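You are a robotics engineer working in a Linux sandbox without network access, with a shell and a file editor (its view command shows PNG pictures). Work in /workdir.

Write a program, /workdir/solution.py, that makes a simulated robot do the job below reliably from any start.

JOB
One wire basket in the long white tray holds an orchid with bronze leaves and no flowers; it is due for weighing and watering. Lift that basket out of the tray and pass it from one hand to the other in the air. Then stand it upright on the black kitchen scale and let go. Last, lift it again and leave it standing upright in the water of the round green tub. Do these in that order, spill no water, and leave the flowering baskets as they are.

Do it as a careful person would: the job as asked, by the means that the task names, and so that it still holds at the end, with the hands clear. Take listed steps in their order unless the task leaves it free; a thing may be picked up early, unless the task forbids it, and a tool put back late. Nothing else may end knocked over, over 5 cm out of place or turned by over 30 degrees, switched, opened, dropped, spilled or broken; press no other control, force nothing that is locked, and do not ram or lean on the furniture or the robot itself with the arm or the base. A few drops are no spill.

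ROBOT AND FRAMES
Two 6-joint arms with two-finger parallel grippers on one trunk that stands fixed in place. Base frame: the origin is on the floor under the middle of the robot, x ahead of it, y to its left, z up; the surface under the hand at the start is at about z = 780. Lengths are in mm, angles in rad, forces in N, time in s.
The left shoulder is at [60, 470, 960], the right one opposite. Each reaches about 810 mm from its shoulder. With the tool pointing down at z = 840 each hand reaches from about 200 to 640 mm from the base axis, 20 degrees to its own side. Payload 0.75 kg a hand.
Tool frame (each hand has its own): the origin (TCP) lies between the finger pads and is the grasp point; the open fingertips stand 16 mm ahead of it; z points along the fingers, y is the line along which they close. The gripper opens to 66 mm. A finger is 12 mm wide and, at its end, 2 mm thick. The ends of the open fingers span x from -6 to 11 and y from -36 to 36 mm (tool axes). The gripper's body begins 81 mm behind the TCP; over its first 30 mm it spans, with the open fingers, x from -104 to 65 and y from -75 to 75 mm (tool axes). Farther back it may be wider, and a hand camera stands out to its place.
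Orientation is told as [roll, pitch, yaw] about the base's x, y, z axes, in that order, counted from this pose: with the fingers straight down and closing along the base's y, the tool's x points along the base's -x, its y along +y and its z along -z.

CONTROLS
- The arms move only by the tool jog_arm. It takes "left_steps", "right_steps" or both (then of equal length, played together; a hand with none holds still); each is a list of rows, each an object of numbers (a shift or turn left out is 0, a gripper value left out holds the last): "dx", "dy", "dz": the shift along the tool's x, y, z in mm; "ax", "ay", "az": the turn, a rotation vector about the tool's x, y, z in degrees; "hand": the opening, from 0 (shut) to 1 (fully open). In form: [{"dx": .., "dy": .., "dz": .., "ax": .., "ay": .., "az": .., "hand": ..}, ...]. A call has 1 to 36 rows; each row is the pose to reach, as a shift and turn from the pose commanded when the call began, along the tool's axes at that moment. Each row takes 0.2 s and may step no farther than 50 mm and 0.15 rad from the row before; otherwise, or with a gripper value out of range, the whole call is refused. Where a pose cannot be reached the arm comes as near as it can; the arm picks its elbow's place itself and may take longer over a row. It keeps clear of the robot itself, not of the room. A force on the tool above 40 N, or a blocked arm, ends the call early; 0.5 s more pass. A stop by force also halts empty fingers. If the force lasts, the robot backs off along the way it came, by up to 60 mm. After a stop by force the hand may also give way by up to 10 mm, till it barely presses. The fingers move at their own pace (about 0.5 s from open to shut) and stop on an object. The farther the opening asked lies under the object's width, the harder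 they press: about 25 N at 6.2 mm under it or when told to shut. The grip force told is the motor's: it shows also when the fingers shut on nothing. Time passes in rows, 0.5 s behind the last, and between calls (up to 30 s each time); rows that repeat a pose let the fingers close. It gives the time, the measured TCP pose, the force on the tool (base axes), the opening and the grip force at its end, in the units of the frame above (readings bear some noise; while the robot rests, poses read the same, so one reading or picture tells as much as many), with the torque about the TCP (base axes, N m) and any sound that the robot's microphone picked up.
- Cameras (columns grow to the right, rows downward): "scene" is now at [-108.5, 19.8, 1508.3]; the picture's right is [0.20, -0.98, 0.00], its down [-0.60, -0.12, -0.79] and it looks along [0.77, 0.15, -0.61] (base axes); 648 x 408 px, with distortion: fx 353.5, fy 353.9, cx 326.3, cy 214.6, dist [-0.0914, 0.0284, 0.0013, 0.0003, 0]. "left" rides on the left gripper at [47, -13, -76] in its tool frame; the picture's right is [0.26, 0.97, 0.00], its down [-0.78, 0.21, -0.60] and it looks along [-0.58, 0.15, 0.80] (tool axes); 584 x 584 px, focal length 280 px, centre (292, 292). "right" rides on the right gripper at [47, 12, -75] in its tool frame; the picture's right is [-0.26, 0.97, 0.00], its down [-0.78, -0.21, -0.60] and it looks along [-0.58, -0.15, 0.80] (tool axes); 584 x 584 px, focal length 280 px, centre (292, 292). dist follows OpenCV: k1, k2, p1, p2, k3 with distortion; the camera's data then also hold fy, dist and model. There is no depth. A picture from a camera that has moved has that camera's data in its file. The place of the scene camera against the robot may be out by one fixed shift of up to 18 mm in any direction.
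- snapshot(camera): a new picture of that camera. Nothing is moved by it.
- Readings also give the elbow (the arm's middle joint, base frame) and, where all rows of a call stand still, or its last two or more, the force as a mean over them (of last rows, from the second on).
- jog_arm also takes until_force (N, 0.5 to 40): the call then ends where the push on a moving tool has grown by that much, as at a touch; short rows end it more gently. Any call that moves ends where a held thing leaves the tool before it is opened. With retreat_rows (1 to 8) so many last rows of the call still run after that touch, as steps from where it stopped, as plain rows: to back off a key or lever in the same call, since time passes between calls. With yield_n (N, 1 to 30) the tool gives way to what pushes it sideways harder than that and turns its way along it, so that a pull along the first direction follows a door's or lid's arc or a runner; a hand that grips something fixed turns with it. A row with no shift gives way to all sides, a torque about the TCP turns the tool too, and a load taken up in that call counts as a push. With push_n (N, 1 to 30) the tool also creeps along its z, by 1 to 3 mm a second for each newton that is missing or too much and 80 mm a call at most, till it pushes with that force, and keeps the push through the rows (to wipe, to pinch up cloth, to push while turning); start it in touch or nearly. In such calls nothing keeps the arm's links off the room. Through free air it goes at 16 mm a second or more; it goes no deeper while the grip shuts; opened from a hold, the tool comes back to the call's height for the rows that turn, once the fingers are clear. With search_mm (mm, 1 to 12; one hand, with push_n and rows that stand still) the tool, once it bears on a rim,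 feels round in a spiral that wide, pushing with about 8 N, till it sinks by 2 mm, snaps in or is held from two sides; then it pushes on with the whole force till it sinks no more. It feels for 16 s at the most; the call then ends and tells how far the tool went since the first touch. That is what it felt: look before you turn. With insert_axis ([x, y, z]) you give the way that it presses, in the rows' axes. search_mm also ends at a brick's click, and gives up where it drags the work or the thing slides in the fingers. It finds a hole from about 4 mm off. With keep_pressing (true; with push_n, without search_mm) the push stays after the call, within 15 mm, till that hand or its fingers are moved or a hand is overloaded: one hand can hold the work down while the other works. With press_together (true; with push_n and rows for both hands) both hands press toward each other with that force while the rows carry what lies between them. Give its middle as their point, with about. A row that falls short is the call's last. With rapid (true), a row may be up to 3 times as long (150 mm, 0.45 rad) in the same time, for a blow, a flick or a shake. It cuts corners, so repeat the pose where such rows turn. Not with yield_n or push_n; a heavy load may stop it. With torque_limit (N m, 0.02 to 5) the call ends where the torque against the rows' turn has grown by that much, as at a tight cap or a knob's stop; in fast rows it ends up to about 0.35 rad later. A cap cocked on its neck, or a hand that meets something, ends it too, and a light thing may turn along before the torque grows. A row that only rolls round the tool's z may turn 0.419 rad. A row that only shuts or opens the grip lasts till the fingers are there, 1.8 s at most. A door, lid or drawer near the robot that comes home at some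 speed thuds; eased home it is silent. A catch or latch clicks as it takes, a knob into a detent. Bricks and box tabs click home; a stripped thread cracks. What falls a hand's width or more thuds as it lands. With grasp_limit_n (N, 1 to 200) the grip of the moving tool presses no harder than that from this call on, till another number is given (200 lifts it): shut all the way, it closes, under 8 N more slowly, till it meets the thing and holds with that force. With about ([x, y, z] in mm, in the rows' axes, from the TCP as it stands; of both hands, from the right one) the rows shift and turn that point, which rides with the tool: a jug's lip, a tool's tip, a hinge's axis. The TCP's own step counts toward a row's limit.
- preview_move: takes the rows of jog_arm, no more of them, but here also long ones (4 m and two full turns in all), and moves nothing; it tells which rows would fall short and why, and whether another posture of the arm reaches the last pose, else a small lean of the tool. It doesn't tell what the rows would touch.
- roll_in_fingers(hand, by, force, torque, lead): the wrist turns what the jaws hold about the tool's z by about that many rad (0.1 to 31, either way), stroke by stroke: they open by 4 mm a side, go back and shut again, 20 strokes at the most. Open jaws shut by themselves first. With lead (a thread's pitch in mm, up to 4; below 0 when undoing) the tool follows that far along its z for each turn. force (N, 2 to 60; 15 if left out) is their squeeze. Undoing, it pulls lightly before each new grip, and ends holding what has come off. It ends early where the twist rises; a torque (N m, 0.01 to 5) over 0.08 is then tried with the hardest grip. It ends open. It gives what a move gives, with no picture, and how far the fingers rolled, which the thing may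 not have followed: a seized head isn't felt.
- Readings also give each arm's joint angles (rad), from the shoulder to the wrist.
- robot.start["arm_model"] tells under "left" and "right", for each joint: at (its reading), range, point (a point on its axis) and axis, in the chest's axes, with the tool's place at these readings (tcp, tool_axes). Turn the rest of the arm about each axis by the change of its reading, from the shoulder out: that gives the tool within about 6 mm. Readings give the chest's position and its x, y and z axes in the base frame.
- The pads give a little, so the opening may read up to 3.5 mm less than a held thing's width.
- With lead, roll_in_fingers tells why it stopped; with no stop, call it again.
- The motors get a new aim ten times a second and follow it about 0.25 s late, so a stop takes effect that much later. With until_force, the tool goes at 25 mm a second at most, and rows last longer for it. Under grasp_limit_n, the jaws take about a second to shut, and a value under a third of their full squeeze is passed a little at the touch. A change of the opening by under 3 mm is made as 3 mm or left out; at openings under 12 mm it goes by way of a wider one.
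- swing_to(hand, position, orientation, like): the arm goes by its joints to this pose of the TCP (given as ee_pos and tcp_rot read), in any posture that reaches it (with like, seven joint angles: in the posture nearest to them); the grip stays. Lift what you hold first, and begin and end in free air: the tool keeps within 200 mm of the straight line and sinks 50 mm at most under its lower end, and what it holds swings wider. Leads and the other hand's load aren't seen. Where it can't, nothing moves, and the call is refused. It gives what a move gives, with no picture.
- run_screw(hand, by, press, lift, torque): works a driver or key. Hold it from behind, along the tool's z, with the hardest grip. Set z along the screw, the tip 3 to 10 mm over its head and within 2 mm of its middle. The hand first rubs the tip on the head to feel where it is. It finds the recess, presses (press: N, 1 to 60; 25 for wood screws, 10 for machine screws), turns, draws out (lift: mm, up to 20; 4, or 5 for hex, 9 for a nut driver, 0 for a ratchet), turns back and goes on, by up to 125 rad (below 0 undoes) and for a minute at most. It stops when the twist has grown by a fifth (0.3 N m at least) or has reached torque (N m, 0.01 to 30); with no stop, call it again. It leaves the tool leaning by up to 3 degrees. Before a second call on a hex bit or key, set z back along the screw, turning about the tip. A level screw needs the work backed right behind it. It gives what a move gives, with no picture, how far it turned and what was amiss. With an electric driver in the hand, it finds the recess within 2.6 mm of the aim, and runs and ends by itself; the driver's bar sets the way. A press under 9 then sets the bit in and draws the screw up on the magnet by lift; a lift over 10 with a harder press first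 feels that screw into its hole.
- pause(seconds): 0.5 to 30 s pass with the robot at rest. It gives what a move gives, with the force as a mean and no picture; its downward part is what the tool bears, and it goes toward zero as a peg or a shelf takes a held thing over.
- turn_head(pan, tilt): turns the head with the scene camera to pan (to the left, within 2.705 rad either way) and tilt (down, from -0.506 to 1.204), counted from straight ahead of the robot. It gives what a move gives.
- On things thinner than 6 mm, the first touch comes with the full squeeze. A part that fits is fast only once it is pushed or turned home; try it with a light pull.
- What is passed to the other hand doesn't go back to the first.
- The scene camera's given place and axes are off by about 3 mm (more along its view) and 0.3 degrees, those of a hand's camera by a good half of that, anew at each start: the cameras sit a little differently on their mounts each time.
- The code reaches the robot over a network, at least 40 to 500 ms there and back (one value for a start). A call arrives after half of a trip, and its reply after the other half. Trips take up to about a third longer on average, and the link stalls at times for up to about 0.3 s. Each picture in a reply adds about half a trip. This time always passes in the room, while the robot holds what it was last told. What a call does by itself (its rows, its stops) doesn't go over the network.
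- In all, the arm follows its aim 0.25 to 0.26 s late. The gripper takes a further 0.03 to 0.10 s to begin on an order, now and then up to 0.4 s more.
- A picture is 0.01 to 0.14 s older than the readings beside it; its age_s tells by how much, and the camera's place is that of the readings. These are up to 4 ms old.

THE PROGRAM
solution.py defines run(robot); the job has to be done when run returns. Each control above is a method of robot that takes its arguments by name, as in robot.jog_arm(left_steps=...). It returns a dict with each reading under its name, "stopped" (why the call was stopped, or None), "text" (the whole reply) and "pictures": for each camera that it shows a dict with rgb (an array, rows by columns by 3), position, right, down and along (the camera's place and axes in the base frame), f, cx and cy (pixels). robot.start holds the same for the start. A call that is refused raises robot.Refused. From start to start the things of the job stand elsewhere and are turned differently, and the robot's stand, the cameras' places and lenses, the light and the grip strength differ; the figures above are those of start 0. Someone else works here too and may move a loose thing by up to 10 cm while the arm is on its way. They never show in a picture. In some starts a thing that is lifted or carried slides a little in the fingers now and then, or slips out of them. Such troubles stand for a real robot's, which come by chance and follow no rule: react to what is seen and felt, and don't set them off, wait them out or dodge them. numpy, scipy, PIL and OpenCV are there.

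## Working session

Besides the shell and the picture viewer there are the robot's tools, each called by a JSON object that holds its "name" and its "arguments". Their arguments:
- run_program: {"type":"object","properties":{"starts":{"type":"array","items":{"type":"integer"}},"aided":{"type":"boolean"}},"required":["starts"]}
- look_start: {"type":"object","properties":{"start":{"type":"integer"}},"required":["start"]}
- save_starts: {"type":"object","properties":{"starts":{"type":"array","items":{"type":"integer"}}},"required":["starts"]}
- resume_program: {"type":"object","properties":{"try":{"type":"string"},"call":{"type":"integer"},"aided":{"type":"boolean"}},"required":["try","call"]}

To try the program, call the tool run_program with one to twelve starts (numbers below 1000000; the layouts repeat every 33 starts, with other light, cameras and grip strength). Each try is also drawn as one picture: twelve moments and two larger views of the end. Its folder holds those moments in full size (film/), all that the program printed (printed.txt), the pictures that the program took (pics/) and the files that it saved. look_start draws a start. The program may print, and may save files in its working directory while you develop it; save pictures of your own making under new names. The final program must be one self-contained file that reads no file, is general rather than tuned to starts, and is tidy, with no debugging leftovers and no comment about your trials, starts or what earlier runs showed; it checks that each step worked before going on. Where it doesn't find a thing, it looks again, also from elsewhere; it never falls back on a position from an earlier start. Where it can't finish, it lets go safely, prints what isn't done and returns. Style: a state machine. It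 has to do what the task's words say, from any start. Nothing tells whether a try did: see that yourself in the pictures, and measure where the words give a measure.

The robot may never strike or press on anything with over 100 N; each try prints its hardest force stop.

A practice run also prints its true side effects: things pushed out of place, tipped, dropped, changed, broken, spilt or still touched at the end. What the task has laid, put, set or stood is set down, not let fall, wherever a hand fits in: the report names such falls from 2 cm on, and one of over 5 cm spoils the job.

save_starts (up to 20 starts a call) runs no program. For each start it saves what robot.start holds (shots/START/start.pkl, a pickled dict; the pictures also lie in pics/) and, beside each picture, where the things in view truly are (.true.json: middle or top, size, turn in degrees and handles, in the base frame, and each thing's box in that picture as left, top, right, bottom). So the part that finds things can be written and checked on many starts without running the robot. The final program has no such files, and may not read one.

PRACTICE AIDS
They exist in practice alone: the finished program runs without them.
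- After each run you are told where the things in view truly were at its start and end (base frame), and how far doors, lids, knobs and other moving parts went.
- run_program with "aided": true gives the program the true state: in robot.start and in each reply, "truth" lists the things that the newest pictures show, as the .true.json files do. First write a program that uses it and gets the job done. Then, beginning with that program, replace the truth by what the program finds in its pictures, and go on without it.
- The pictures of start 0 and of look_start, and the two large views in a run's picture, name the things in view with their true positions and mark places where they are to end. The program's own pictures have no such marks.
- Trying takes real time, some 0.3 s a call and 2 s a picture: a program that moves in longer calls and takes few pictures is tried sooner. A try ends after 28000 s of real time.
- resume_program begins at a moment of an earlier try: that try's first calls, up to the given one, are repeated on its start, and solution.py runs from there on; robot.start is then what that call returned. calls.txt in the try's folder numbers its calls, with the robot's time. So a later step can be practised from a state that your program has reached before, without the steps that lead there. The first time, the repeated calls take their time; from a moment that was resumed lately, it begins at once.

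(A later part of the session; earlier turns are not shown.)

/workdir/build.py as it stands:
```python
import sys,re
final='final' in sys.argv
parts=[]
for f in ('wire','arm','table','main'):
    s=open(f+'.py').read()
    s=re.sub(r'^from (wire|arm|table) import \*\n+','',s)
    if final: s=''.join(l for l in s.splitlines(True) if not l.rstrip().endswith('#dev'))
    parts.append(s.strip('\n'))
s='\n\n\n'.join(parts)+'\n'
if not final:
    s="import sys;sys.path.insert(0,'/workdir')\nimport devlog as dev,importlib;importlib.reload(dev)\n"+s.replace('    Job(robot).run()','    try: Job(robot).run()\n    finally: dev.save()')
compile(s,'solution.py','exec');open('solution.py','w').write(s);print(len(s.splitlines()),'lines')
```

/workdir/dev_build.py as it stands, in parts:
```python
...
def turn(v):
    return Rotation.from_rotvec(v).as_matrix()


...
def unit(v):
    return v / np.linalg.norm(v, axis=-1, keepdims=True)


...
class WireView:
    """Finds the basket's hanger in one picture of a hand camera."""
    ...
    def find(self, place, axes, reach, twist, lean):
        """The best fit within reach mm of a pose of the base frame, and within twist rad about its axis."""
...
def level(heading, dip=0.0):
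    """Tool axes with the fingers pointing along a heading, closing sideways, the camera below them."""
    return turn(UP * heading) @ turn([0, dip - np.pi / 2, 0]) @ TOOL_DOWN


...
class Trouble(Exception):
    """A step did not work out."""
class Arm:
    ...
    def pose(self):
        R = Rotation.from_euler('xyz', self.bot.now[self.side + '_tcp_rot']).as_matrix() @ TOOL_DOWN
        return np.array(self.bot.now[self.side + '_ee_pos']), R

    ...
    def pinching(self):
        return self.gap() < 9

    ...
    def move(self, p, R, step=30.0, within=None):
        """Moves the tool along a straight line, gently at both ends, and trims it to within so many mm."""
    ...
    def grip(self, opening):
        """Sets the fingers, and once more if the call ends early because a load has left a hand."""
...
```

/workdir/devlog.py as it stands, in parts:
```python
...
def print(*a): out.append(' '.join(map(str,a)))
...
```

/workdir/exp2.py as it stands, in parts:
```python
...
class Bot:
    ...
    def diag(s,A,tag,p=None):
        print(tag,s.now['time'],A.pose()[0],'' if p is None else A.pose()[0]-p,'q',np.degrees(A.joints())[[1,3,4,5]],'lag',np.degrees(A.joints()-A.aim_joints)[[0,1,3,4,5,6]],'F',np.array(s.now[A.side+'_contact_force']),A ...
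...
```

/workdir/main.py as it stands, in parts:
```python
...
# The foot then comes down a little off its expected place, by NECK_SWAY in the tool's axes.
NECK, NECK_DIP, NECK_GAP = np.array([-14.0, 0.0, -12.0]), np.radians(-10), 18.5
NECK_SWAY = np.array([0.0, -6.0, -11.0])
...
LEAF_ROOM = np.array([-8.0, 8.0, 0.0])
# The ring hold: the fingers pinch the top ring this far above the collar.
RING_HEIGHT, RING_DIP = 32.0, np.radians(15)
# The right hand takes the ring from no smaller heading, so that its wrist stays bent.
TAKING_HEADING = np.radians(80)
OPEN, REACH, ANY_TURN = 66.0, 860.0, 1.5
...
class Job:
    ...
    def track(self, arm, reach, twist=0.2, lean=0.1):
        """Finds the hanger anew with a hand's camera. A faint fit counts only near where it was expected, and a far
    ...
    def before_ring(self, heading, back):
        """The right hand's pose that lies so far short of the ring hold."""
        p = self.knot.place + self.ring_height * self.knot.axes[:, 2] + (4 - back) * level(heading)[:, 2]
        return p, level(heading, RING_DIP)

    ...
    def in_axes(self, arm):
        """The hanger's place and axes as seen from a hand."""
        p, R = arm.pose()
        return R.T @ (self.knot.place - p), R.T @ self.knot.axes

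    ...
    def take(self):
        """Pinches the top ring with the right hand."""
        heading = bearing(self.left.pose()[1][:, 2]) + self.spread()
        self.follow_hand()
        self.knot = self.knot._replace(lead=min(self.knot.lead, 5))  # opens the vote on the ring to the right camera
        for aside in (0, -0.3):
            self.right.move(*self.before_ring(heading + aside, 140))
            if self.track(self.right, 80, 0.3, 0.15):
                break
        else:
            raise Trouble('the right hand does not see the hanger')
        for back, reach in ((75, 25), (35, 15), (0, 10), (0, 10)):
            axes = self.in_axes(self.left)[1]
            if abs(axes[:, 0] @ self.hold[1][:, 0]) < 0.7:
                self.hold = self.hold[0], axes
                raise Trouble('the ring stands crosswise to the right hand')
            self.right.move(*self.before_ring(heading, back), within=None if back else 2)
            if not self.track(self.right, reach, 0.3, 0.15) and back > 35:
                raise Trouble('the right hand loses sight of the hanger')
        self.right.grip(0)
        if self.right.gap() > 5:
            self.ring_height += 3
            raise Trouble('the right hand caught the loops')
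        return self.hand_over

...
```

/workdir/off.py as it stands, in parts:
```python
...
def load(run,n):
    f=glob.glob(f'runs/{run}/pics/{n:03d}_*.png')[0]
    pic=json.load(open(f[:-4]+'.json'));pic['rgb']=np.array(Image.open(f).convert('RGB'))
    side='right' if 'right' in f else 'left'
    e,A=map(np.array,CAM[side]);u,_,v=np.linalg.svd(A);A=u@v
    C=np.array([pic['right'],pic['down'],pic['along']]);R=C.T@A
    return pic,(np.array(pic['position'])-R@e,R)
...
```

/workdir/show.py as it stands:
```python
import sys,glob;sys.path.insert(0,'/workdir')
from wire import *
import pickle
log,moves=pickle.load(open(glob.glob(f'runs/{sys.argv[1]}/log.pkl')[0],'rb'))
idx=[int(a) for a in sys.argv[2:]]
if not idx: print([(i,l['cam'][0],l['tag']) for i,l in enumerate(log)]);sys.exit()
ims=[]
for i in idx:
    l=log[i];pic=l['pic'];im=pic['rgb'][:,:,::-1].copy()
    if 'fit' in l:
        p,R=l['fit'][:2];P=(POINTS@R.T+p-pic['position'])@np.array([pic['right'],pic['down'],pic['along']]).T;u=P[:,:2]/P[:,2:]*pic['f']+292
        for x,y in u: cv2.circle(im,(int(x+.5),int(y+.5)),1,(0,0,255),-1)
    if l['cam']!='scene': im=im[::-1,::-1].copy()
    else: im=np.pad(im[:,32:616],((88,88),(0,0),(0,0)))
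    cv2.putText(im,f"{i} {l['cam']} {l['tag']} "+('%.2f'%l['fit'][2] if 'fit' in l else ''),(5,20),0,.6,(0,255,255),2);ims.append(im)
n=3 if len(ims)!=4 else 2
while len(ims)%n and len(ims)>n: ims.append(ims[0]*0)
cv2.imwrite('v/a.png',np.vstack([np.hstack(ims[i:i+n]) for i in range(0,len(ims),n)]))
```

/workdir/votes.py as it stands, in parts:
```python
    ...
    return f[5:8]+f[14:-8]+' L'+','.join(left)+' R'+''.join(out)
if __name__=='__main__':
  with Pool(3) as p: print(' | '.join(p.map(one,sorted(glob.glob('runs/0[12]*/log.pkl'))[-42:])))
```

```bash
cd /workdir && cat > gaps.py <<'E'
import sys,glob,pickle,numpy as np
from scipy.spatial.transform import Rotation
np.set_printoptions(precision=0,suppress=True,linewidth=170)
TD=np.diag([-1.,1,-1])
for d in sorted(glob.glob('runs/0[1-9]*')):
    try: log,moves=pickle.load(open(d+'/log.pkl','rb'))
    except Exception: continue
    if int(d[5:8])<int(sys.argv[1]): continue
    for i,(n,kw,r) in enumerate(moves):
        if n=='jog_arm' and kw.get('right_steps',[{}])[0].get('hand')==0:
            ls=[l for l in log if l['call']<=i and 'fit' in l and l['cam']=='right']
            if not ls or ls[-1]['tag']!='take' or i-ls[-1]['call']>2: continue
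            f=ls[-1]['fit'];r0=ls[-1]['r'];R=Rotation.from_euler('xyz',r0['right_tcp_rot']).as_matrix()@TD
            k=R.T@(f[0]-r0['right_ee_pos']);A=R.T@f[1]
            h=np.arctan2(R[1,2],R[0,2]);y=np.arctan2(f[1][1,0],f[1][0,0])
            mis=(np.degrees(y-h)-12+90)%180-90
            after=[m[2] for m in moves[i+1:i+4] if m[2]['left_finger_gap']>60]
            print(d[5:].ljust(13),'Lgap %4.1f N %2.0f'%(r['left_finger_gap'],r['left_gripper_force']),'Rgap %4.1f N %2.0f'%(r['right_finger_gap'],r['right_gripper_force']),'after',[a['right_finger_gap'] for a in after[:2]],'knot',k,'mis %3.0f'%mis,'sidetilt %3.0f'%np.degrees(A[1,2]),'Lhead %.0f Rhead %.0f'%(np.degrees(np.arctan2(*(Rotation.from_euler('xyz',r['left_tcp_rot']).as_matrix()@TD)[1::-1,2])),np.degrees(h)))
E
python3 gaps.py 15
```

```text
015_start10   Lgap 20.4 N 10 Rgap  2.4 N 25 after [] knot [33. -5.  4.] mis  -9 sidetilt   9 Lhead -53 Rhead 80
015_start14   Lgap 20.1 N  9 Rgap  3.0 N 33 after [] knot [32.  7.  4.] mis  -7 sidetilt -10 Lhead -53 Rhead 80
015_start15   Lgap 19.9 N 10 Rgap  2.3 N 33 after [] knot [31.  1.  1.] mis -13 sidetilt  -2 Lhead -53 Rhead 80
015_start16   Lgap 19.4 N  9 Rgap  1.7 N 33 after [] knot [34. -5.  2.] mis   7 sidetilt   8 Lhead -107 Rhead 98
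015_start17   Lgap 19.8 N 11 Rgap  2.3 N 33 after [] knot [31.  2.  5.] mis -20 sidetilt  -1 Lhead -53 Rhead 80
015_start18   Lgap 18.9 N  4 Rgap  2.1 N 28 after [] knot [31. -2.  5.] mis   1 sidetilt   4 Lhead -107 Rhead 98
015_start8    Lgap 20.2 N 15 Rgap  2.2 N 33 after [] knot [34. -1.  1.] mis -18 sidetilt   1 Lhead -54 Rhead 80
018_start19   Lgap 21.0 N 11 Rgap  2.4 N 22 after [] knot [32.  3.  5.] mis  12 sidetilt  -4 Lhead -100 Rhead 92
018_start41   Lgap 20.0 N 12 Rgap  2.1 N 31 after [] knot [33. -0.  6.] mis -22 sidetilt   2 Lhead -54 Rhead 80
018_start51   Lgap 18.9 N  3 Rgap  2.2 N 28 after [] knot [33. -3.  7.] mis   5 sidetilt   3 Lhead -107 Rhead 98
018_start52   Lgap 21.7 N 10 Rgap  2.1 N 21 after [] knot [31.  2.  4.] mis  16 sidetilt  -2 Lhead -96 Rhead 88
019_start33   Lgap 20.2 N  9 Rgap  2.9 N 24 after [] knot [32.  3.  6.] mis  10 sidetilt  -5 Lhead -107 Rhead 98
019_start34   Lgap 18.0 N 33 Rgap  2.0 N 34 after [] knot [34. -3.  6.] mis   8 sidetilt   5 Lhead -107 Rhead 98
019_start34   Lgap 38.2 N 11 Rgap  2.4 N 33 after [] knot [32.  8. 10.] mis   0 sidetilt -13 Lhead -107 Rhead 98
019_start34   Lgap 36.6 N  1 Rgap 33.0 N 33 after [] knot [32. 15.  7.] mis  -0 sidetilt -14 Lhead -108 Rhead 96
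019_start34   Lgap 20.7 N 12 Rgap  1.5 N 32 after [] knot [36.  2.  1.] mis -11 sidetilt  -3 Lhead -53 Rhead 80
019_start35   Lgap 19.5 N  4 Rgap  2.0 N 33 after [] knot [32. -3.  7.] mis  11 sidetilt   3 Lhead -108 Rhead 98
019_start36   Lgap 20.1 N 10 Rgap  2.1 N 30 after [] knot [31. -1.  4.] mis -13 sidetilt   2 Lhead -54 Rhead 79
019_start37   Lgap 20.4 N 14 Rgap  2.1 N 30 after [] knot [29.  5.  4.] mis  -9 sidetilt -11 Lhead -53 Rhead 80
019_start38   Lgap 19.4 N  4 Rgap  2.2 N 20 after [] knot [31. -2.  7.] mis  14 sidetilt   5 Lhead -107 Rhead 97
019_start39   Lgap 19.6 N  7 Rgap  2.2 N 29 after [] knot [33.  6.  4.] mis -12 sidetilt  -9 Lhead -53 Rhead 79
019_start40   Lgap 19.2 N  3 Rgap  2.1 N 33 after [] knot [33.  0.  5.] mis   4 sidetilt   3 Lhead -107 Rhead 98
020_start42   Lgap 19.9 N  9 Rgap  2.3 N 33 after [] knot [31.  4.  4.] mis -10 sidetilt  -7 Lhead -53 Rhead 80
020_start44   Lgap 21.3 N 16 Rgap  2.1 N 33 after [] knot [33.  3.  3.] mis -25 sidetilt  -5 Lhead -53 Rhead 80
020_start45   Lgap 19.5 N  6 Rgap  2.3 N 25 after [] knot [32.  2.  5.] mis  -2 sidetilt  -5 Lhead -53 Rhead 80
021_start43   Lgap 19.7 N  8 Rgap  2.4 N 27 after [] knot [32. -3.  7.] mis -10 sidetilt   4 Lhead -54 Rhead 80
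021_start46   Lgap 19.8 N  5 Rgap  2.5 N 33 after [] knot [30. -5.  7.] mis   3 sidetilt   7 Lhead -107 Rhead 98
021_start47   Lgap 20.8 N  9 Rgap  2.9 N 22 after [] knot [35.  4.  2.] mis  -7 sidetilt  -8 Lhead -53 Rhead 80
021_start48   Lgap 20.1 N 12 Rgap  2.1 N 33 after [] knot [32.  1.  4.] mis -10 sidetilt  -1 Lhead -54 Rhead 80
023_start101  Lgap 19.2 N  4 Rgap  1.9 N 33 after [] knot [31. -1.  6.] mis   6 sidetilt   2 Lhead -107 Rhead 98
023_start101  Lgap 17.8 N 27 Rgap  1.9 N 33 after [] knot [30. -2.  7.] mis   7 sidetilt   3 Lhead -107 Rhead 98
023_start111  Lgap 19.8 N  6 Rgap  2.2 N 33 after [] knot [32.  3.  3.] mis  -3 sidetilt  -4 Lhead -53 Rhead 80
023_start111  Lgap 19.7 N  7 Rgap  1.8 N 33 after [] knot [33.  3. -0.] mis  -7 sidetilt  -4 Lhead -53 Rhead 80
023_start113  Lgap 20.6 N 11 Rgap  2.8 N 33 after [] knot [32.  6.  2.] mis  -8 sidetilt  -9 Lhead -53 Rhead 80
023_start114  Lgap 20.2 N  7 Rgap  2.0 N 34 after [] knot [34.  1.  3.] mis -13 sidetilt  -4 Lhead -53 Rhead 80
023_start115  Lgap 19.4 N  6 Rgap  2.2 N 25 after [] knot [32. -2.  5.] mis   1 sidetilt   5 Lhead -107 Rhead 98
023_start116  Lgap 20.0 N  9 Rgap  2.0 N 27 after [] knot [31.  3.  4.] mis -20 sidetilt  -3 Lhead -54 Rhead 80
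024_start102  Lgap 20.4 N  8 Rgap  2.3 N 29 after [0.0, 0.0] knot [34. -2.  6.] mis -14 sidetilt   2 Lhead -53 Rhead 80
024_start102  Lgap 20.4 N  8 Rgap  2.1 N 30 after [2.1, 1.9] knot [31. -1.  2.] mis -12 sidetilt   1 Lhead -53 Rhead 80
024_start104  Lgap 19.9 N  4 Rgap  2.5 N 25 after [0.0, 0.0] knot [32. -3.  8.] mis  12 sidetilt   5 Lhead -107 Rhead 97
024_start104  Lgap 20.7 N  8 Rgap  2.3 N 25 after [2.2, 2.2] knot [31. -1.  6.] mis  -8 sidetilt   1 Lhead -53 Rhead 80
024_start106  Lgap 19.5 N  7 Rgap  2.2 N 29 after [2.0, 0.0] knot [31. -3.  8.] mis   4 sidetilt   6 Lhead -107 Rhead 98
024_start106  Lgap 20.8 N 13 Rgap  2.5 N 29 after [2.0, 2.0] knot [33. -0.  6.] mis -12 sidetilt   1 Lhead -53 Rhead 80
024_start108  Lgap 20.3 N  6 Rgap  2.4 N 33 after [] knot [33.  3.  4.] mis  -7 sidetilt  -8 Lhead -53 Rhead 80
024_start108  Lgap 19.9 N  6 Rgap  2.4 N 33 after [2.1, 2.1] knot [34.  3.  5.] mis  -6 sidetilt  -6 Lhead -53 Rhead 80
029_start74   Lgap 20.1 N 10 Rgap  2.3 N 33 after [2.0, 2.0] knot [33. -0.  3.] mis -20 sidetilt   0 Lhead -53 Rhead 80
029_start75   Lgap 20.1 N  6 Rgap  2.6 N 20 after [2.1, 2.1] knot [32.  4.  5.] mis  -9 sidetilt  -8 Lhead -54 Rhead 80
029_start78   Lgap 19.7 N  7 Rgap  2.0 N 33 after [2.0, 2.0] knot [32.  3.  5.] mis  -2 sidetilt  -5 Lhead -53 Rhead 80
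029_start84   Lgap 19.0 N  4 Rgap  1.9 N 33 after [1.9, 1.9] knot [31. -1.  7.] mis   4 sidetilt   3 Lhead -107 Rhead 98
029_start85   Lgap 19.8 N  7 Rgap 24.8 N 23 after [] knot [30.  1.  8.] mis  73 sidetilt  -3 Lhead -53 Rhead 80
029_start85   Lgap 19.8 N  7 Rgap 20.2 N 23 after [] knot [37.  7.  0.] mis -34 sidetilt  -8 Lhead -53 Rhead 80
029_start85   Lgap 19.6 N  7 Rgap 20.8 N 23 after [] knot [36.  2. 10.] mis -18 sidetilt  -3 Lhead -53 Rhead 80
029_start85   Lgap 19.6 N  6 Rgap 18.6 N 23 after [] knot [39.  6. 19.] mis -15 sidetilt  -2 Lhead -53 Rhead 80
029_start85   Lgap 19.6 N  6 Rgap  0.0 N 17 after [] knot [43.  4. 10.] mis -25 sidetilt  -1 Lhead -53 Rhead 80
029_start85   Lgap 19.6 N  7 Rgap  0.0 N 18 after [] knot [44.  4.  6.] mis -24 sidetilt  -4 Lhead -53 Rhead 80
029_start85   Lgap 19.6 N  6 Rgap  0.0 N 18 after [] knot [46.  4.  5.] mis  75 sidetilt  -5 Lhead -53 Rhead 80
029_start85   Lgap 19.6 N  6 Rgap  0.0 N 18 after [] knot [45.  4. 11.] mis -25 sidetilt  -2 Lhead -53 Rhead 79
029_start99   Lgap 20.1 N 13 Rgap  2.1 N 32 after [1.8, 1.8] knot [32.  1.  8.] mis  12 sidetilt  -2 Lhead -108 Rhead 97
032_start100  Lgap 19.8 N  5 Rgap  1.9 N 33 after [1.9, 1.9] knot [32. -2.  6.] mis  10 sidetilt   4 Lhead -107 Rhead 98
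032_start118  Lgap 20.0 N 11 Rgap  2.0 N 32 after [2.0, 2.0] knot [31.  2.  5.] mis   1 sidetilt  -4 Lhead -107 Rhead 98
032_start151  Lgap 20.4 N 10 Rgap  1.9 N 26 after [1.9, 1.9] knot [36.  1.  7.] mis  -1 sidetilt  -2 Lhead -107 Rhead 98
032_start85   Lgap 20.4 N  7 Rgap  2.2 N 23 after [2.2, 2.2] knot [32.  0.  4.] mis  -0 sidetilt  -3 Lhead -108 Rhead 98
035_start32   Lgap 28.3 N 33 Rgap  4.2 N 33 after [2.1, 2.1] knot [33. -3.  4.] mis -10 sidetilt   5 Lhead -53 Rhead 80
```

```bash
cd /workdir && sed -n '/== approach/,/== present/p' runs/035_start32/dev.txt | cut -c1-200; cat > lg.py <<'E'
import sys,glob,pickle,numpy as np
from scipy.spatial.transform import Rotation
np.set_printoptions(precision=0,suppress=True,linewidth=170)
TD=np.diag([-1.,1,-1]);rows=[]
for d in sorted(glob.glob('runs/0[1-9]*')):
    try: log,moves=pickle.load(open(d+'/log.pkl','rb'))
    except Exception: continue
    if int(d[5:8])<15: continue
    for i,(n,kw,r) in enumerate(moves):
      for side in ('left','right'):
        if n=='jog_arm' and 0.2<kw.get(side+'_steps',[{}])[0].get('hand',0)<0.4:
            ls=[l for l in log if l['call']<=i and 'fit' in l and l['cam']==side]
            if not ls: continue
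            f=ls[-1]['fit'];r0=ls[-1]['r'];R=Rotation.from_euler('xyz',r0[side+'_tcp_rot']).as_matrix()@TD
            k=R.T@(f[0]-r0[side+'_ee_pos'])
            h=np.arctan2(R[1,2],R[0,2]);y=np.arctan2(f[1][1,0],f[1][0,0])
            ask=(np.degrees(y-h)+45+45)%90-45
            rows.append((side,abs(ask),f"{d[5:]:13} {side[0]} askew {ask:4.0f} gap {r[side+'_finger_gap']:4.1f} N {r[side+'_gripper_force']:2.0f} knot {k} later {moves[min(i+4,len(moves)-1)][2][side+'_finger_gap']}"))
for s,a,t in sorted(rows):
    if a>18 or float(t.split('gap')[1].split()[0])>22: print(t)
print(len(rows))
E
python3 lg.py; python3 show.py 035_start32 5 6 7 10 11 15
```

```text
== approach t=9 call 7 gaps 65.9 65.9 N 0.1 0.1
 [3] L ok 0.86 8 [773.4 355.9 998.3] d74 tool [ 30.5  75.6 151.9] yaw 97 up [1.3 5.1] head -15 gap 65.9  TRUE [ 759.  299. 1007.] yaw 92 tilt 0 foot 784
== grasp t=15 call 10 gaps 65.9 65.9 N 0.0 0.1
 [4] L ok 0.86 5 [ 780.2  351.  1017.9] d21 tool [-18.6  -1.2  97.9] yaw 98 up [1.  5.6] head -29 gap 65.9  TRUE [ 759.  299. 1007.] yaw 92 tilt 0 foot 784
 [5] L ok 0.87 42 [ 776.1  343.  1018.1] d9 tool [ -6.7 -10.6  34.3] yaw 97 up [1.3 6. ] head -29 gap 65.9  TRUE [ 759.  299. 1007.] yaw 92 tilt 0 foot 784
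 [6] L ok 0.72 30 [ 774.4  338.8 1017.7] d5 tool [-13.2  -5.  -12. ] yaw 97 up [1.2 7. ] head -29 gap 65.9  TRUE [ 759.  299. 1007.] yaw 92 tilt 0 foot 784
 [7] L ok 0.71 28 [ 774.   339.1 1016.6] d1 tool [-12.2  -1.4 -11.8] yaw 97 up [1.1 6.8] head -29 gap 65.9  TRUE [ 759.  299. 1007.] yaw 92 tilt 0 foot 784
== lift t=38 call 24 gaps 29.8 65.9 N 32.8 0.0
  flex [  0. -10.   0.   0.] [ 803.  332. 1065.] [ 55.  47. -33.] dip -11 F [ -1.   1. -11.] tau [6.4 3.4]
  flex [ 0. -5.  0.  0.] [ 807.  332. 1099.] [ 55.  40. -30.] dip -11 F [ -2.   2. -11.] tau [6.2 3.4]
== fold t=44 call 26 gaps 29.8 65.9 N 33.2 0.1
 [8] found scale [375.5  20.  798. ] 0.70 err [-2.5  0. ]  TRUE [ 782.  301. 1100.] yaw 100 tilt 2 foot 875
 [9] found tub [ 480. -205.  784.] 0.68 0.95 err [ 0. -5.]  TRUE [ 782.  301. 1100.] yaw 100 tilt 2 foot 875
  flex [  0.   0.  -0. -61.] [ 638.  234. 1108.] [ 54.  40. -87.] dip -13 F [15. -2. -3.] tau [3.3 0.5]
  flex [-7.  0.  0.  0.] [ 617.  236. 1186.] [ 47.  39. -85.] dip -13 F [23. -1. -5.] tau [7. 2.]
  flex [ 0. 13.  0.  0.] [ 615.  235. 1108.] [ 47.  53. -88.] dip -13 F [ 4. -1.  2.] tau [-0.5 -0.7]
  flex [-7.  0.  0.  0.] [ 596.  237. 1183.] [ 40.  53. -87.] dip -13 F [18. -0. -6.] tau [6.4 1.5]
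  flex [ 0. 13.  0.  0.] [ 586.  237. 1113.] [ 40.  66. -89.] dip -13 F [ 2. -1.  1.] tau [-0.2 -0.5]
== present t=66 call 34 gaps 29.8 65.9 N 33.1 0.0
015_start10   l askew    2 gap 31.5 N 25 knot [-12.   0. -11.] later 65.5
019_start34   l askew    2 gap 29.1 N 33 knot [-15.   0. -10.] later 29.1
035_start32   l askew   -9 gap 29.8 N 33 knot [-12.  -1. -12.] later 29.8
032_start151  l askew  -13 gap 22.8 N 16 knot [-15.   2. -12.] later 20.4
032_start118  l askew  -13 gap 22.8 N 19 knot [-15.   1. -11.] later 20.0
015_start19   l askew  -14 gap 22.8 N 20 knot [-15.   2. -12.] later 20.3
016_start19   l askew  -14 gap 22.8 N 20 knot [-15.   2. -12.] later 19.9
017_start19   l askew  -14 gap 22.8 N 20 knot [-15.   2. -12.] later 20.3
032_start85   l askew  -14 gap 22.8 N 17 knot [-13.   2. -14.] later 20.2
029_start85   l askew  -15 gap 22.8 N 18 knot [-14.   3. -11.] later 21.0
018_start52   l askew  -15 gap 24.5 N 20 knot [-14.   3. -12.] later 21.0
015_start17   l askew  -20 gap 20.7 N 15 knot [-16.  -0. -10.] later 20.5
023_start116  l askew  -20 gap 20.8 N 12 knot [-15.  -1. -11.] later 20.8
024_start102  l askew  -21 gap 20.8 N  8 knot [-15.  -0. -11.] later 20.6
018_start41   l askew  -21 gap 21.6 N 18 knot [-16.   0. -12.] later 21.1
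029_start74   l askew  -21 gap 21.8 N 19 knot [-15.  -3. -10.] later 21.8
019_start36   l askew  -22 gap 19.8 N  4 knot [-16.  -0. -10.] later 19.5
015_start8    l askew  -22 gap 20.4 N 21 knot [-15.   2. -12.] later 20.4
015_start8    r askew   -0 gap 29.7 N 33 knot [-11.  -2. -13.] later 29.7
018_start19   r askew    5 gap 23.4 N 22 knot [-15.  -0. -12.] later 23.1
018_start52   r askew    5 gap 28.7 N 21 knot [-13.  -0. -13.] later 28.7
015_start10   r askew    6 gap 27.4 N 24 knot [-13.  -0. -12.] later 27.0
114
```

View /workdir/v/a.png

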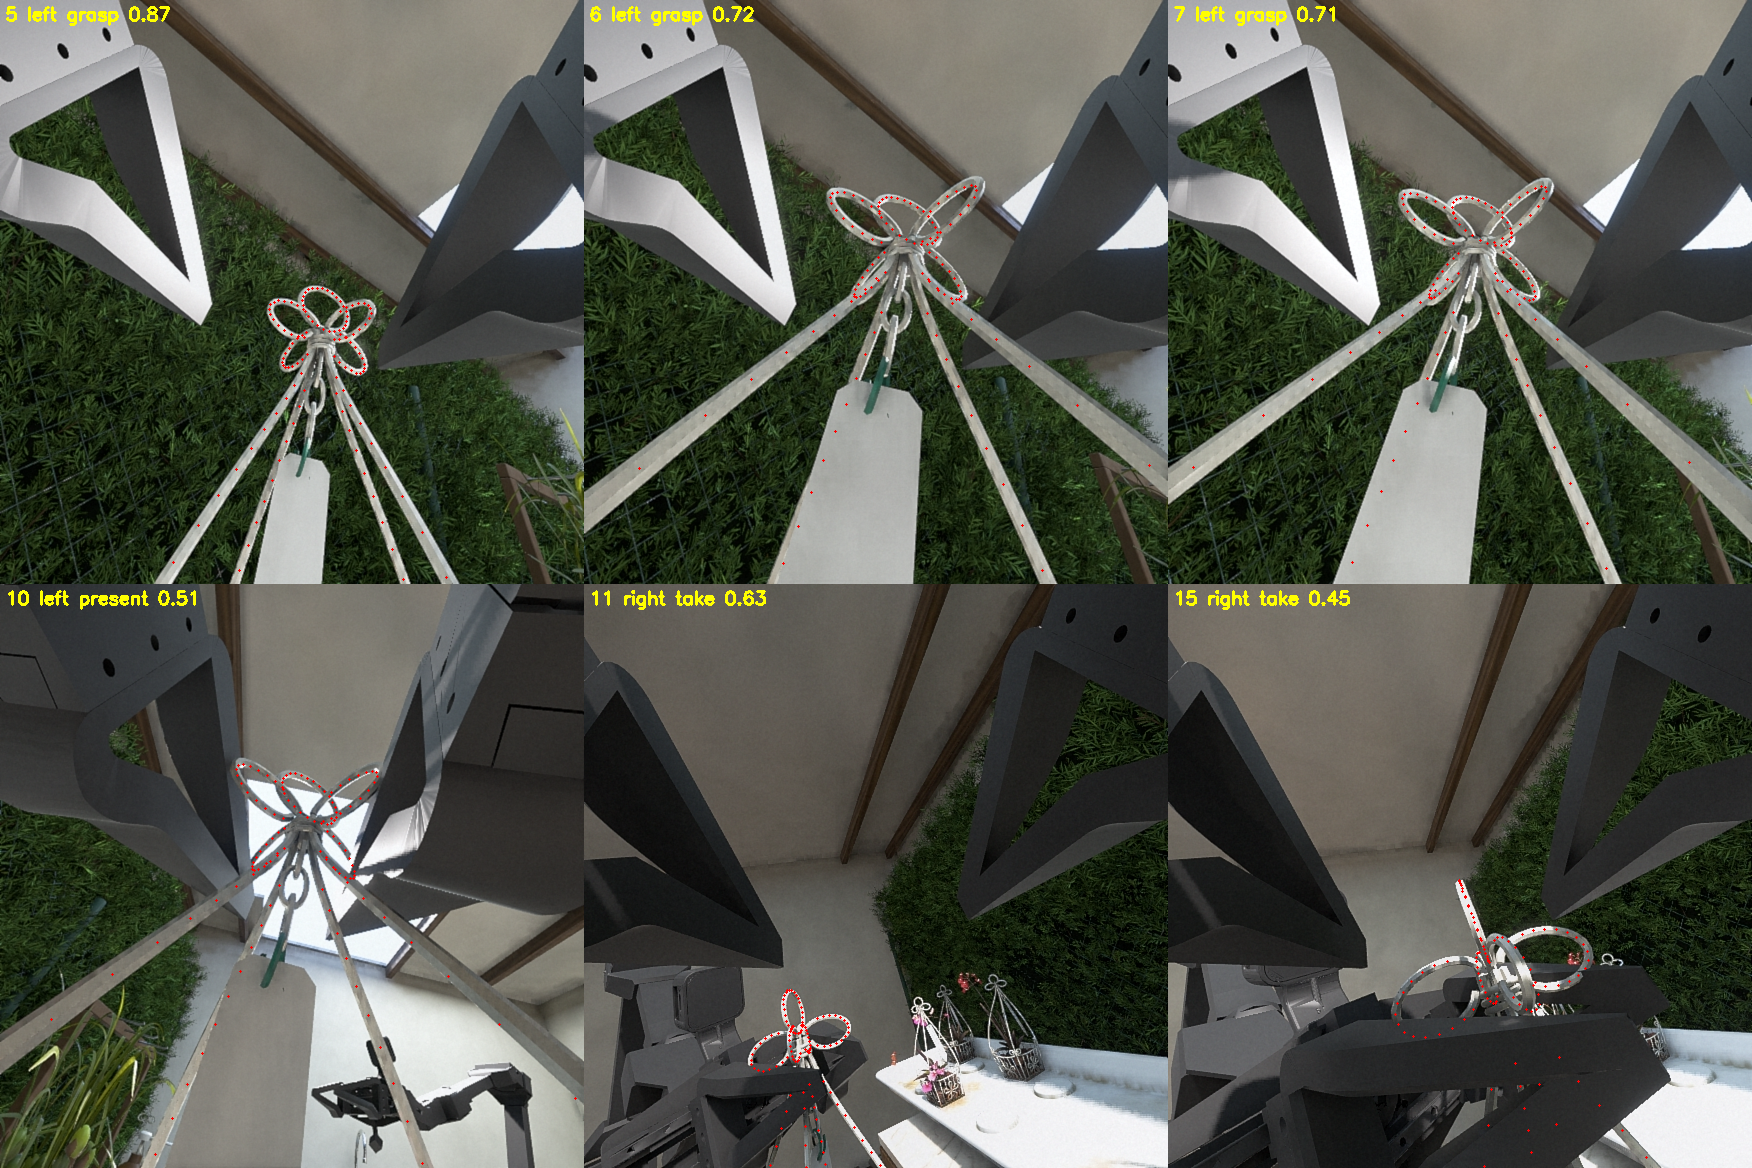

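```bash
cd /workdir && cat > lg.py <<'E'
import sys,glob,pickle,numpy as np
from scipy.spatial.transform import Rotation
np.set_printoptions(precision=1,suppress=True,linewidth=170)
TD=np.diag([-1.,1,-1]);rows=[]
for d in sorted(glob.glob('runs/0[1-9]*')):
    try: log,moves=pickle.load(open(d+'/log.pkl','rb'))
    except Exception: continue
    if int(d[5:8])<int(sys.argv[1]): continue
    for i,(n,kw,r) in enumerate(moves):
      for side in ('left','right'):
        if n=='jog_arm' and 0.2<kw.get(side+'_steps',[{}])[0].get('hand',0)<0.4:
            ls=[l for l in log if l['call']<=i and 'fit' in l and l['cam']==side]
            if not ls: continue
            f=ls[-1]['fit'];r0=ls[-1]['r'];R=Rotation.from_euler('xyz',r0[side+'_tcp_rot']).as_matrix()@TD
            k=R.T@(f[0]-r0[side+'_ee_pos'])
            h=np.arctan2(R[1,2],R[0,2]);y=np.arctan2(f[1][1,0],f[1][0,0])
            ask=(np.degrees(y-h)+45+45)%90-45
            rows.append((k[0],f"{k[0]:5.1f} {side[0]}{ask:4.0f} g{r[side+'_finger_gap']:4.1f} N{r[side+'_gripper_force']:2.0f}"))
t=[t for _,t in sorted(rows)];n=(len(t)+3)//4
for i in range(n): print('  |  '.join(t[i::n]))
E
python3 lg.py 15
```

```text
-20.2 l  -1 g19.6 N 6  |  -15.3 r   2 g20.0 N 4  |  -14.4 l   0 g20.6 N11  |  -13.3 r   3 g20.1 N13
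-17.0 r   0 g19.9 N 8  |  -15.3 r   5 g23.4 N22  |  -14.3 l  -8 g21.0 N17  |  -13.2 l   2 g20.2 N 6
-17.0 r   2 g20.7 N16  |  -15.2 l -13 g22.8 N16  |  -14.3 l -15 g24.5 N20  |  -13.2 l   0 g20.4 N 8
-16.9 r   1 g21.1 N18  |  -15.2 l  -0 g20.2 N 6  |  -14.3 r   1 g19.4 N 2  |  -13.1 r  -0 g19.4 N 4
-16.8 r  -6 g20.2 N11  |  -15.2 l  15 g21.0 N16  |  -14.3 l  12 g20.8 N 9  |  -12.9 r   0 g20.2 N 9
-16.6 r   1 g19.6 N 4  |  -15.1 l -21 g21.8 N19  |  -14.1 r   4 g19.2 N 6  |  -12.8 l  12 g19.9 N 6
-16.4 l  13 g21.0 N17  |  -15.1 l -20 g20.8 N12  |  -14.0 r  -0 g18.3 N27  |  -12.8 l -15 g19.1 N 3
-16.3 l -22 g19.8 N 4  |  -15.0 r   1 g19.6 N 6  |  -14.0 r  -0 g18.3 N28  |  -12.7 l -14 g21.3 N14
-16.1 r   4 g20.1 N12  |  -15.0 l   0 g20.2 N 6  |  -14.0 r   2 g20.4 N 6  |  -12.7 l   0 g19.6 N 9
-16.0 l  12 g21.1 N12  |  -14.9 r   5 g19.6 N 7  |  -14.0 r  -1 g20.2 N10  |  -12.6 r   5 g28.7 N21
-16.0 r   0 g20.5 N10  |  -14.8 l   1 g20.3 N 9  |  -14.0 r   1 g19.6 N10  |  -12.6 r   1 g19.5 N 8
-16.0 r  -3 g19.2 N 4  |  -14.8 l -14 g22.8 N20  |  -14.0 l   1 g19.8 N 3  |  -12.5 r   2 g20.3 N18
-15.9 r   2 g21.4 N13  |  -14.8 l -14 g22.8 N20  |  -13.9 r   5 g20.2 N 7  |  -12.2 l  -9 g29.8 N33
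-15.9 l   1 g19.9 N 8  |  -14.8 l -14 g22.8 N20  |  -13.8 r   2 g20.4 N 6  |  -12.2 r   1 g19.3 N 6
-15.9 r  -9 g19.2 N 9  |  -14.8 l  -1 g19.8 N 7  |  -13.6 r   1 g20.3 N12  |  -12.2 r   1 g20.0 N10
-15.9 l -21 g21.6 N18  |  -14.8 l   2 g19.9 N10  |  -13.6 l  -1 g19.6 N10  |  -12.1 l  -1 g19.5 N 9
-15.9 l   1 g20.1 N 9  |  -14.7 l -22 g20.4 N21  |  -13.6 r  -1 g20.8 N10  |  -12.0 l   0 g19.6 N 4
-15.8 r   2 g20.4 N12  |  -14.6 l -21 g20.8 N 8  |  -13.5 r   1 g19.5 N 4  |  -11.9 l   2 g31.5 N25
-15.7 r   6 g20.4 N 8  |  -14.6 l -13 g22.8 N19  |  -13.5 r   1 g19.6 N 4  |  -11.9 r  -5 g20.4 N 7
-15.6 l -10 g21.3 N16  |  -14.6 r  -3 g20.4 N 8  |  -13.5 l  -1 g20.2 N 9  |  -11.8 l   0 g19.2 N 4
-15.6 r   2 g20.1 N10  |  -14.6 l  -1 g19.9 N 6  |  -13.5 r   1 g20.2 N 7  |  -11.7 r  -3 g19.4 N 5
-15.5 l -20 g20.7 N15  |  -14.6 r   2 g20.3 N 8  |  -13.5 l -14 g22.8 N17  |  -11.4 r  -0 g29.7 N33
-15.5 l   0 g19.8 N10  |  -14.6 l  -0 g20.5 N11  |  -13.5 l   0 g19.8 N 5  |  -11.3 l -14 g19.8 N 8
-15.5 l   5 g20.6 N 8  |  -14.5 r  -0 g18.2 N28  |  -13.4 r   2 g20.4 N 6  |  -11.2 r   5 g20.4 N 5
-15.5 l   5 g21.1 N 9  |  -14.5 r  -0 g18.2 N28  |  -13.4 r   3 g20.5 N12  |  -11.1 l  16 g21.6 N11
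-15.5 r  -2 g19.5 N 6  |  -14.5 l  12 g19.7 N 9  |  -13.4 l   2 g19.8 N 4  |  -10.8 l   3 g18.0 N28
-15.4 l   2 g29.1 N33  |  -14.4 l -15 g22.8 N18  |  -13.4 r   6 g27.4 N24  |  -10.8 l   3 g18.0 N28
-15.4 l  -1 g20.4 N 9  |  -14.4 l  11 g21.1 N12  |  -13.3 r   0 g19.5 N 3
-15.4 r   1 g19.1 N 9  |  -14.4 r   7 g19.9 N 7  |  -13.3 r   0 g20.0 N 6
```

```bash
cd /workdir && cat > rob.py <<'E'
from off import *
import pickle,time
from scipy.spatial.transform import Rotation
from multiprocessing import Pool
TD=np.diag([-1.,1,-1])
def cases():
    for d in sorted(glob.glob('runs/0[1-9]*')):
        if int(d[5:8])<19 or '029_start85' in d: continue
        try: log,moves=pickle.load(open(d+'/log.pkl','rb'))
        except Exception: continue
        seq=[l for l in log if l['tag']=='take' and 'fit' in l and l['cam']=='right'][-5:]
        if len(seq)==5:
            for l in seq[2:]: yield d[5:],l['pic'],l['r'],l['fit'],[s['fit'] for s in seq[2:]]
def one(c):
    name,pic,r,fit,fits=c
    cv2.setNumThreads(1);rng=np.random.default_rng(abs(hash(name))%1000)
    R=Rotation.from_euler('xyz',r['right_tcp_rot']).as_matrix()@TD
    V=WireView(pic,(np.array(r['right_ee_pos']),R),66);ray=unit(fit[0]-V.place)
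    ref=np.median([f[0]+32*f[1][:,2] for f in fits],axis=0);out=[]
    for reach in (10,18):
        for e in (-12,0,12):
            S=V.find(ref-32*fit[1][:,2]+e*ray+rng.normal(size=3),turn(rng.normal(size=3)*0.05)@fit[1],reach,0.3,0.15)
            out.append(((S.place+32*S.axes[:,2]-ref)@ray,S.share,(S.place-fit[0])@ray))
    return name,np.linalg.norm(fit[0]-V.place),np.array(out)
if __name__=='__main__':
    t=time.time();res=Pool(2).map(one,list(cases()));pickle.dump(res,open('rob.pkl','wb'))
    A=np.array([r[2] for r in res]);print(len(A),time.time()-t)
    np.set_printoptions(precision=2)
    print('median abs',np.median(np.abs(A[:,:,0]),0));print('>4',(np.abs(A[:,:,0])>4).sum(0));print('>7',(np.abs(A[:,:,0])>7).sum(0));print('min share',A[:,:,1].min(0))
    for n,dist,o in res:
        if np.abs(o[:,0]).max()>5: print(n,'%.0f'%dist,o[:,0].round(0),o[:,2].round(0),o[:,1])
E
OMP_NUM_THREADS=1 OPENBLAS_NUM_THREADS=1 timeout 570 python3 rob.py
```

```text
105 307.4004280567169
median abs [0.46 0.61 0.62 0.58 0.59 0.62]
>4 [10  7 11  9  6  7]
>7 [0 2 1 0 0 0]
min share [0.37 0.37 0.33 0.37 0.36 0.36]
019_start34 79 [-6. -5. -6. -6. -5. -5.] [ 0.  0.  0. -0.  1. -0.] [0.44 0.45 0.44 0.44 0.44 0.45]
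019_start36 123 [-4. -8. -4. -7. -4. -3.] [-1. -2. -0. -2. -0. -2.] [0.44 0.43 0.46 0.43 0.46 0.44]
019_start37 83 [ 2.  0.  2. -1.  5.  6.] [ 0. -1. -0.  0.  9.  4.] [0.49 0.48 0.48 0.48 0.46 0.48]
019_start39 119 [-3. -1. -1. -6. -1. -1.] [-2. -2. -2. -6.  0. -1.] [0.57 0.57 0.59 0.54 0.55 0.55]
020_start44 115 [-6. -6. -1. -5. -2. -5.] [ 0.  0. -2. -1. -1.  0.] [0.53 0.53 0.51 0.53 0.5  0.52]
021_start47 78 [ 2. -2.  0.  5. -1.  5.] [-1.  1.  1. -3.  1. -3.] [0.42 0.41 0.4  0.46 0.42 0.45]
021_start48 114 [-1.  4.  9.  2. -0. -1.] [0. 5. 9. 4. 2. 1.] [0.46 0.44 0.45 0.47 0.43 0.43]
023_start111 117 [-7. -6. -7. -6. -6. -6.] [-1. -0. -0. -0.  0. -0.] [0.44 0.45 0.45 0.45 0.45 0.45]
023_start111 89 [6. 5. 6. 6. 6. 5.] [-1. -0. -0. -1. -0.  0.] [0.47 0.47 0.48 0.48 0.48 0.48]
024_start102 121 [-5. -8. -4. -4. -2. -0.] [-2. -3. -1. -4. -1. -2.] [0.44 0.45 0.44 0.44 0.44 0.44]
035_start32 116 [ 5.  6. -3.  2.  6. -1.] [ 9.  9. -0.  4.  2.  0.] [0.47 0.47 0.45 0.47 0.5  0.44]
```

```bash
cd /workdir && python3 - <<'E'
s=open('main.py').read()
old=s[s.index("        for back, reach in ((75, 25), (35, 15), (0, 10), (0, 10)):"):s.index("        return self.hand_over")]
new='''        for back in (75, 35, 0, 0, 0, 0):
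            axes = self.in_axes(self.left)[1]
            if abs(axes[:, 0] @ self.hold[1][:, 0]) < 0.7:
                self.hold = self.hold[0], axes
                raise Trouble('the ring stands crosswise to the right hand')
            self.right.move(*self.before_ring(heading, back), within=None if back else 2)
            seen = self.track(self.right, 25 if back > 35 else 18, 0.3, 0.15)
            if not seen and back > 35:
                raise Trouble('the right hand loses sight of the hanger')
            miss = np.linalg.norm((self.before_ring(heading, 0)[0] - self.right.pose()[0]) @ level(heading) * RING_CARE)
            if seen and miss < 2:
                break
        if miss > 5:
            raise Trouble('the fingers do not get round the ring')
        self.right.grip(0)
        if not self.right.pinching():
            self.ring_height += 3
            raise Trouble('the right hand caught the loops')
'''
s=s.replace(old,new)
s=s.replace('''# The ring hold: the fingers pinch the top ring this far above the collar.
RING_HEIGHT, RING_DIP = 32.0, np.radians(15)
''','''# The ring hold: the fingers pinch the top ring this far above the collar.
# A miss in height weighs more than one to the side or in depth, as RING_CARE tells.
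RING_HEIGHT, RING_DIP, RING_CARE = 32.0, np.radians(15), np.array([1.0, 0.5, 0.5])
''')
s=s.replace("np.array([-14.0, 0.0, -12.0])","np.array([-15.5, 0.0, -12.0])")
open('main.py','w').write(s)
E
diff bak4/main.py main.py; python3 build.py; awk 'length>120 {print FNR": "length}' main.py; cat faults.txt | head -20
```

```text
5c5
< NECK, NECK_DIP, NECK_GAP = np.array([-14.0, 0.0, -12.0]), np.radians(-10), 18.5
---
> NECK, NECK_DIP, NECK_GAP = np.array([-15.5, 0.0, -12.0]), np.radians(-10), 18.5
10c10,11
< RING_HEIGHT, RING_DIP = 32.0, np.radians(15)
---
> # A miss in height weighs more than one to the side or in depth, as RING_CARE tells.
> RING_HEIGHT, RING_DIP, RING_CARE = 32.0, np.radians(15), np.array([1.0, 0.5, 0.5])
364c365
<         for back, reach in ((75, 25), (35, 15), (0, 10), (0, 10)):
---
>         for back in (75, 35, 0, 0, 0, 0):
370c371,372
<             if not self.track(self.right, reach, 0.3, 0.15) and back > 35:
---
>             seen = self.track(self.right, 25 if back > 35 else 18, 0.3, 0.15)
>             if not seen and back > 35:
371a374,378
>             miss = np.linalg.norm((self.before_ring(heading, 0)[0] - self.right.pose()[0]) @ level(heading) * RING_CARE)
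>             if seen and miss < 2:
>                 break
>         if miss > 5:
>             raise Trouble('the fingers do not get round the ring')
373c380
<         if self.right.gap() > 5:
---
>         if not self.right.pinching():
1127 lines
```

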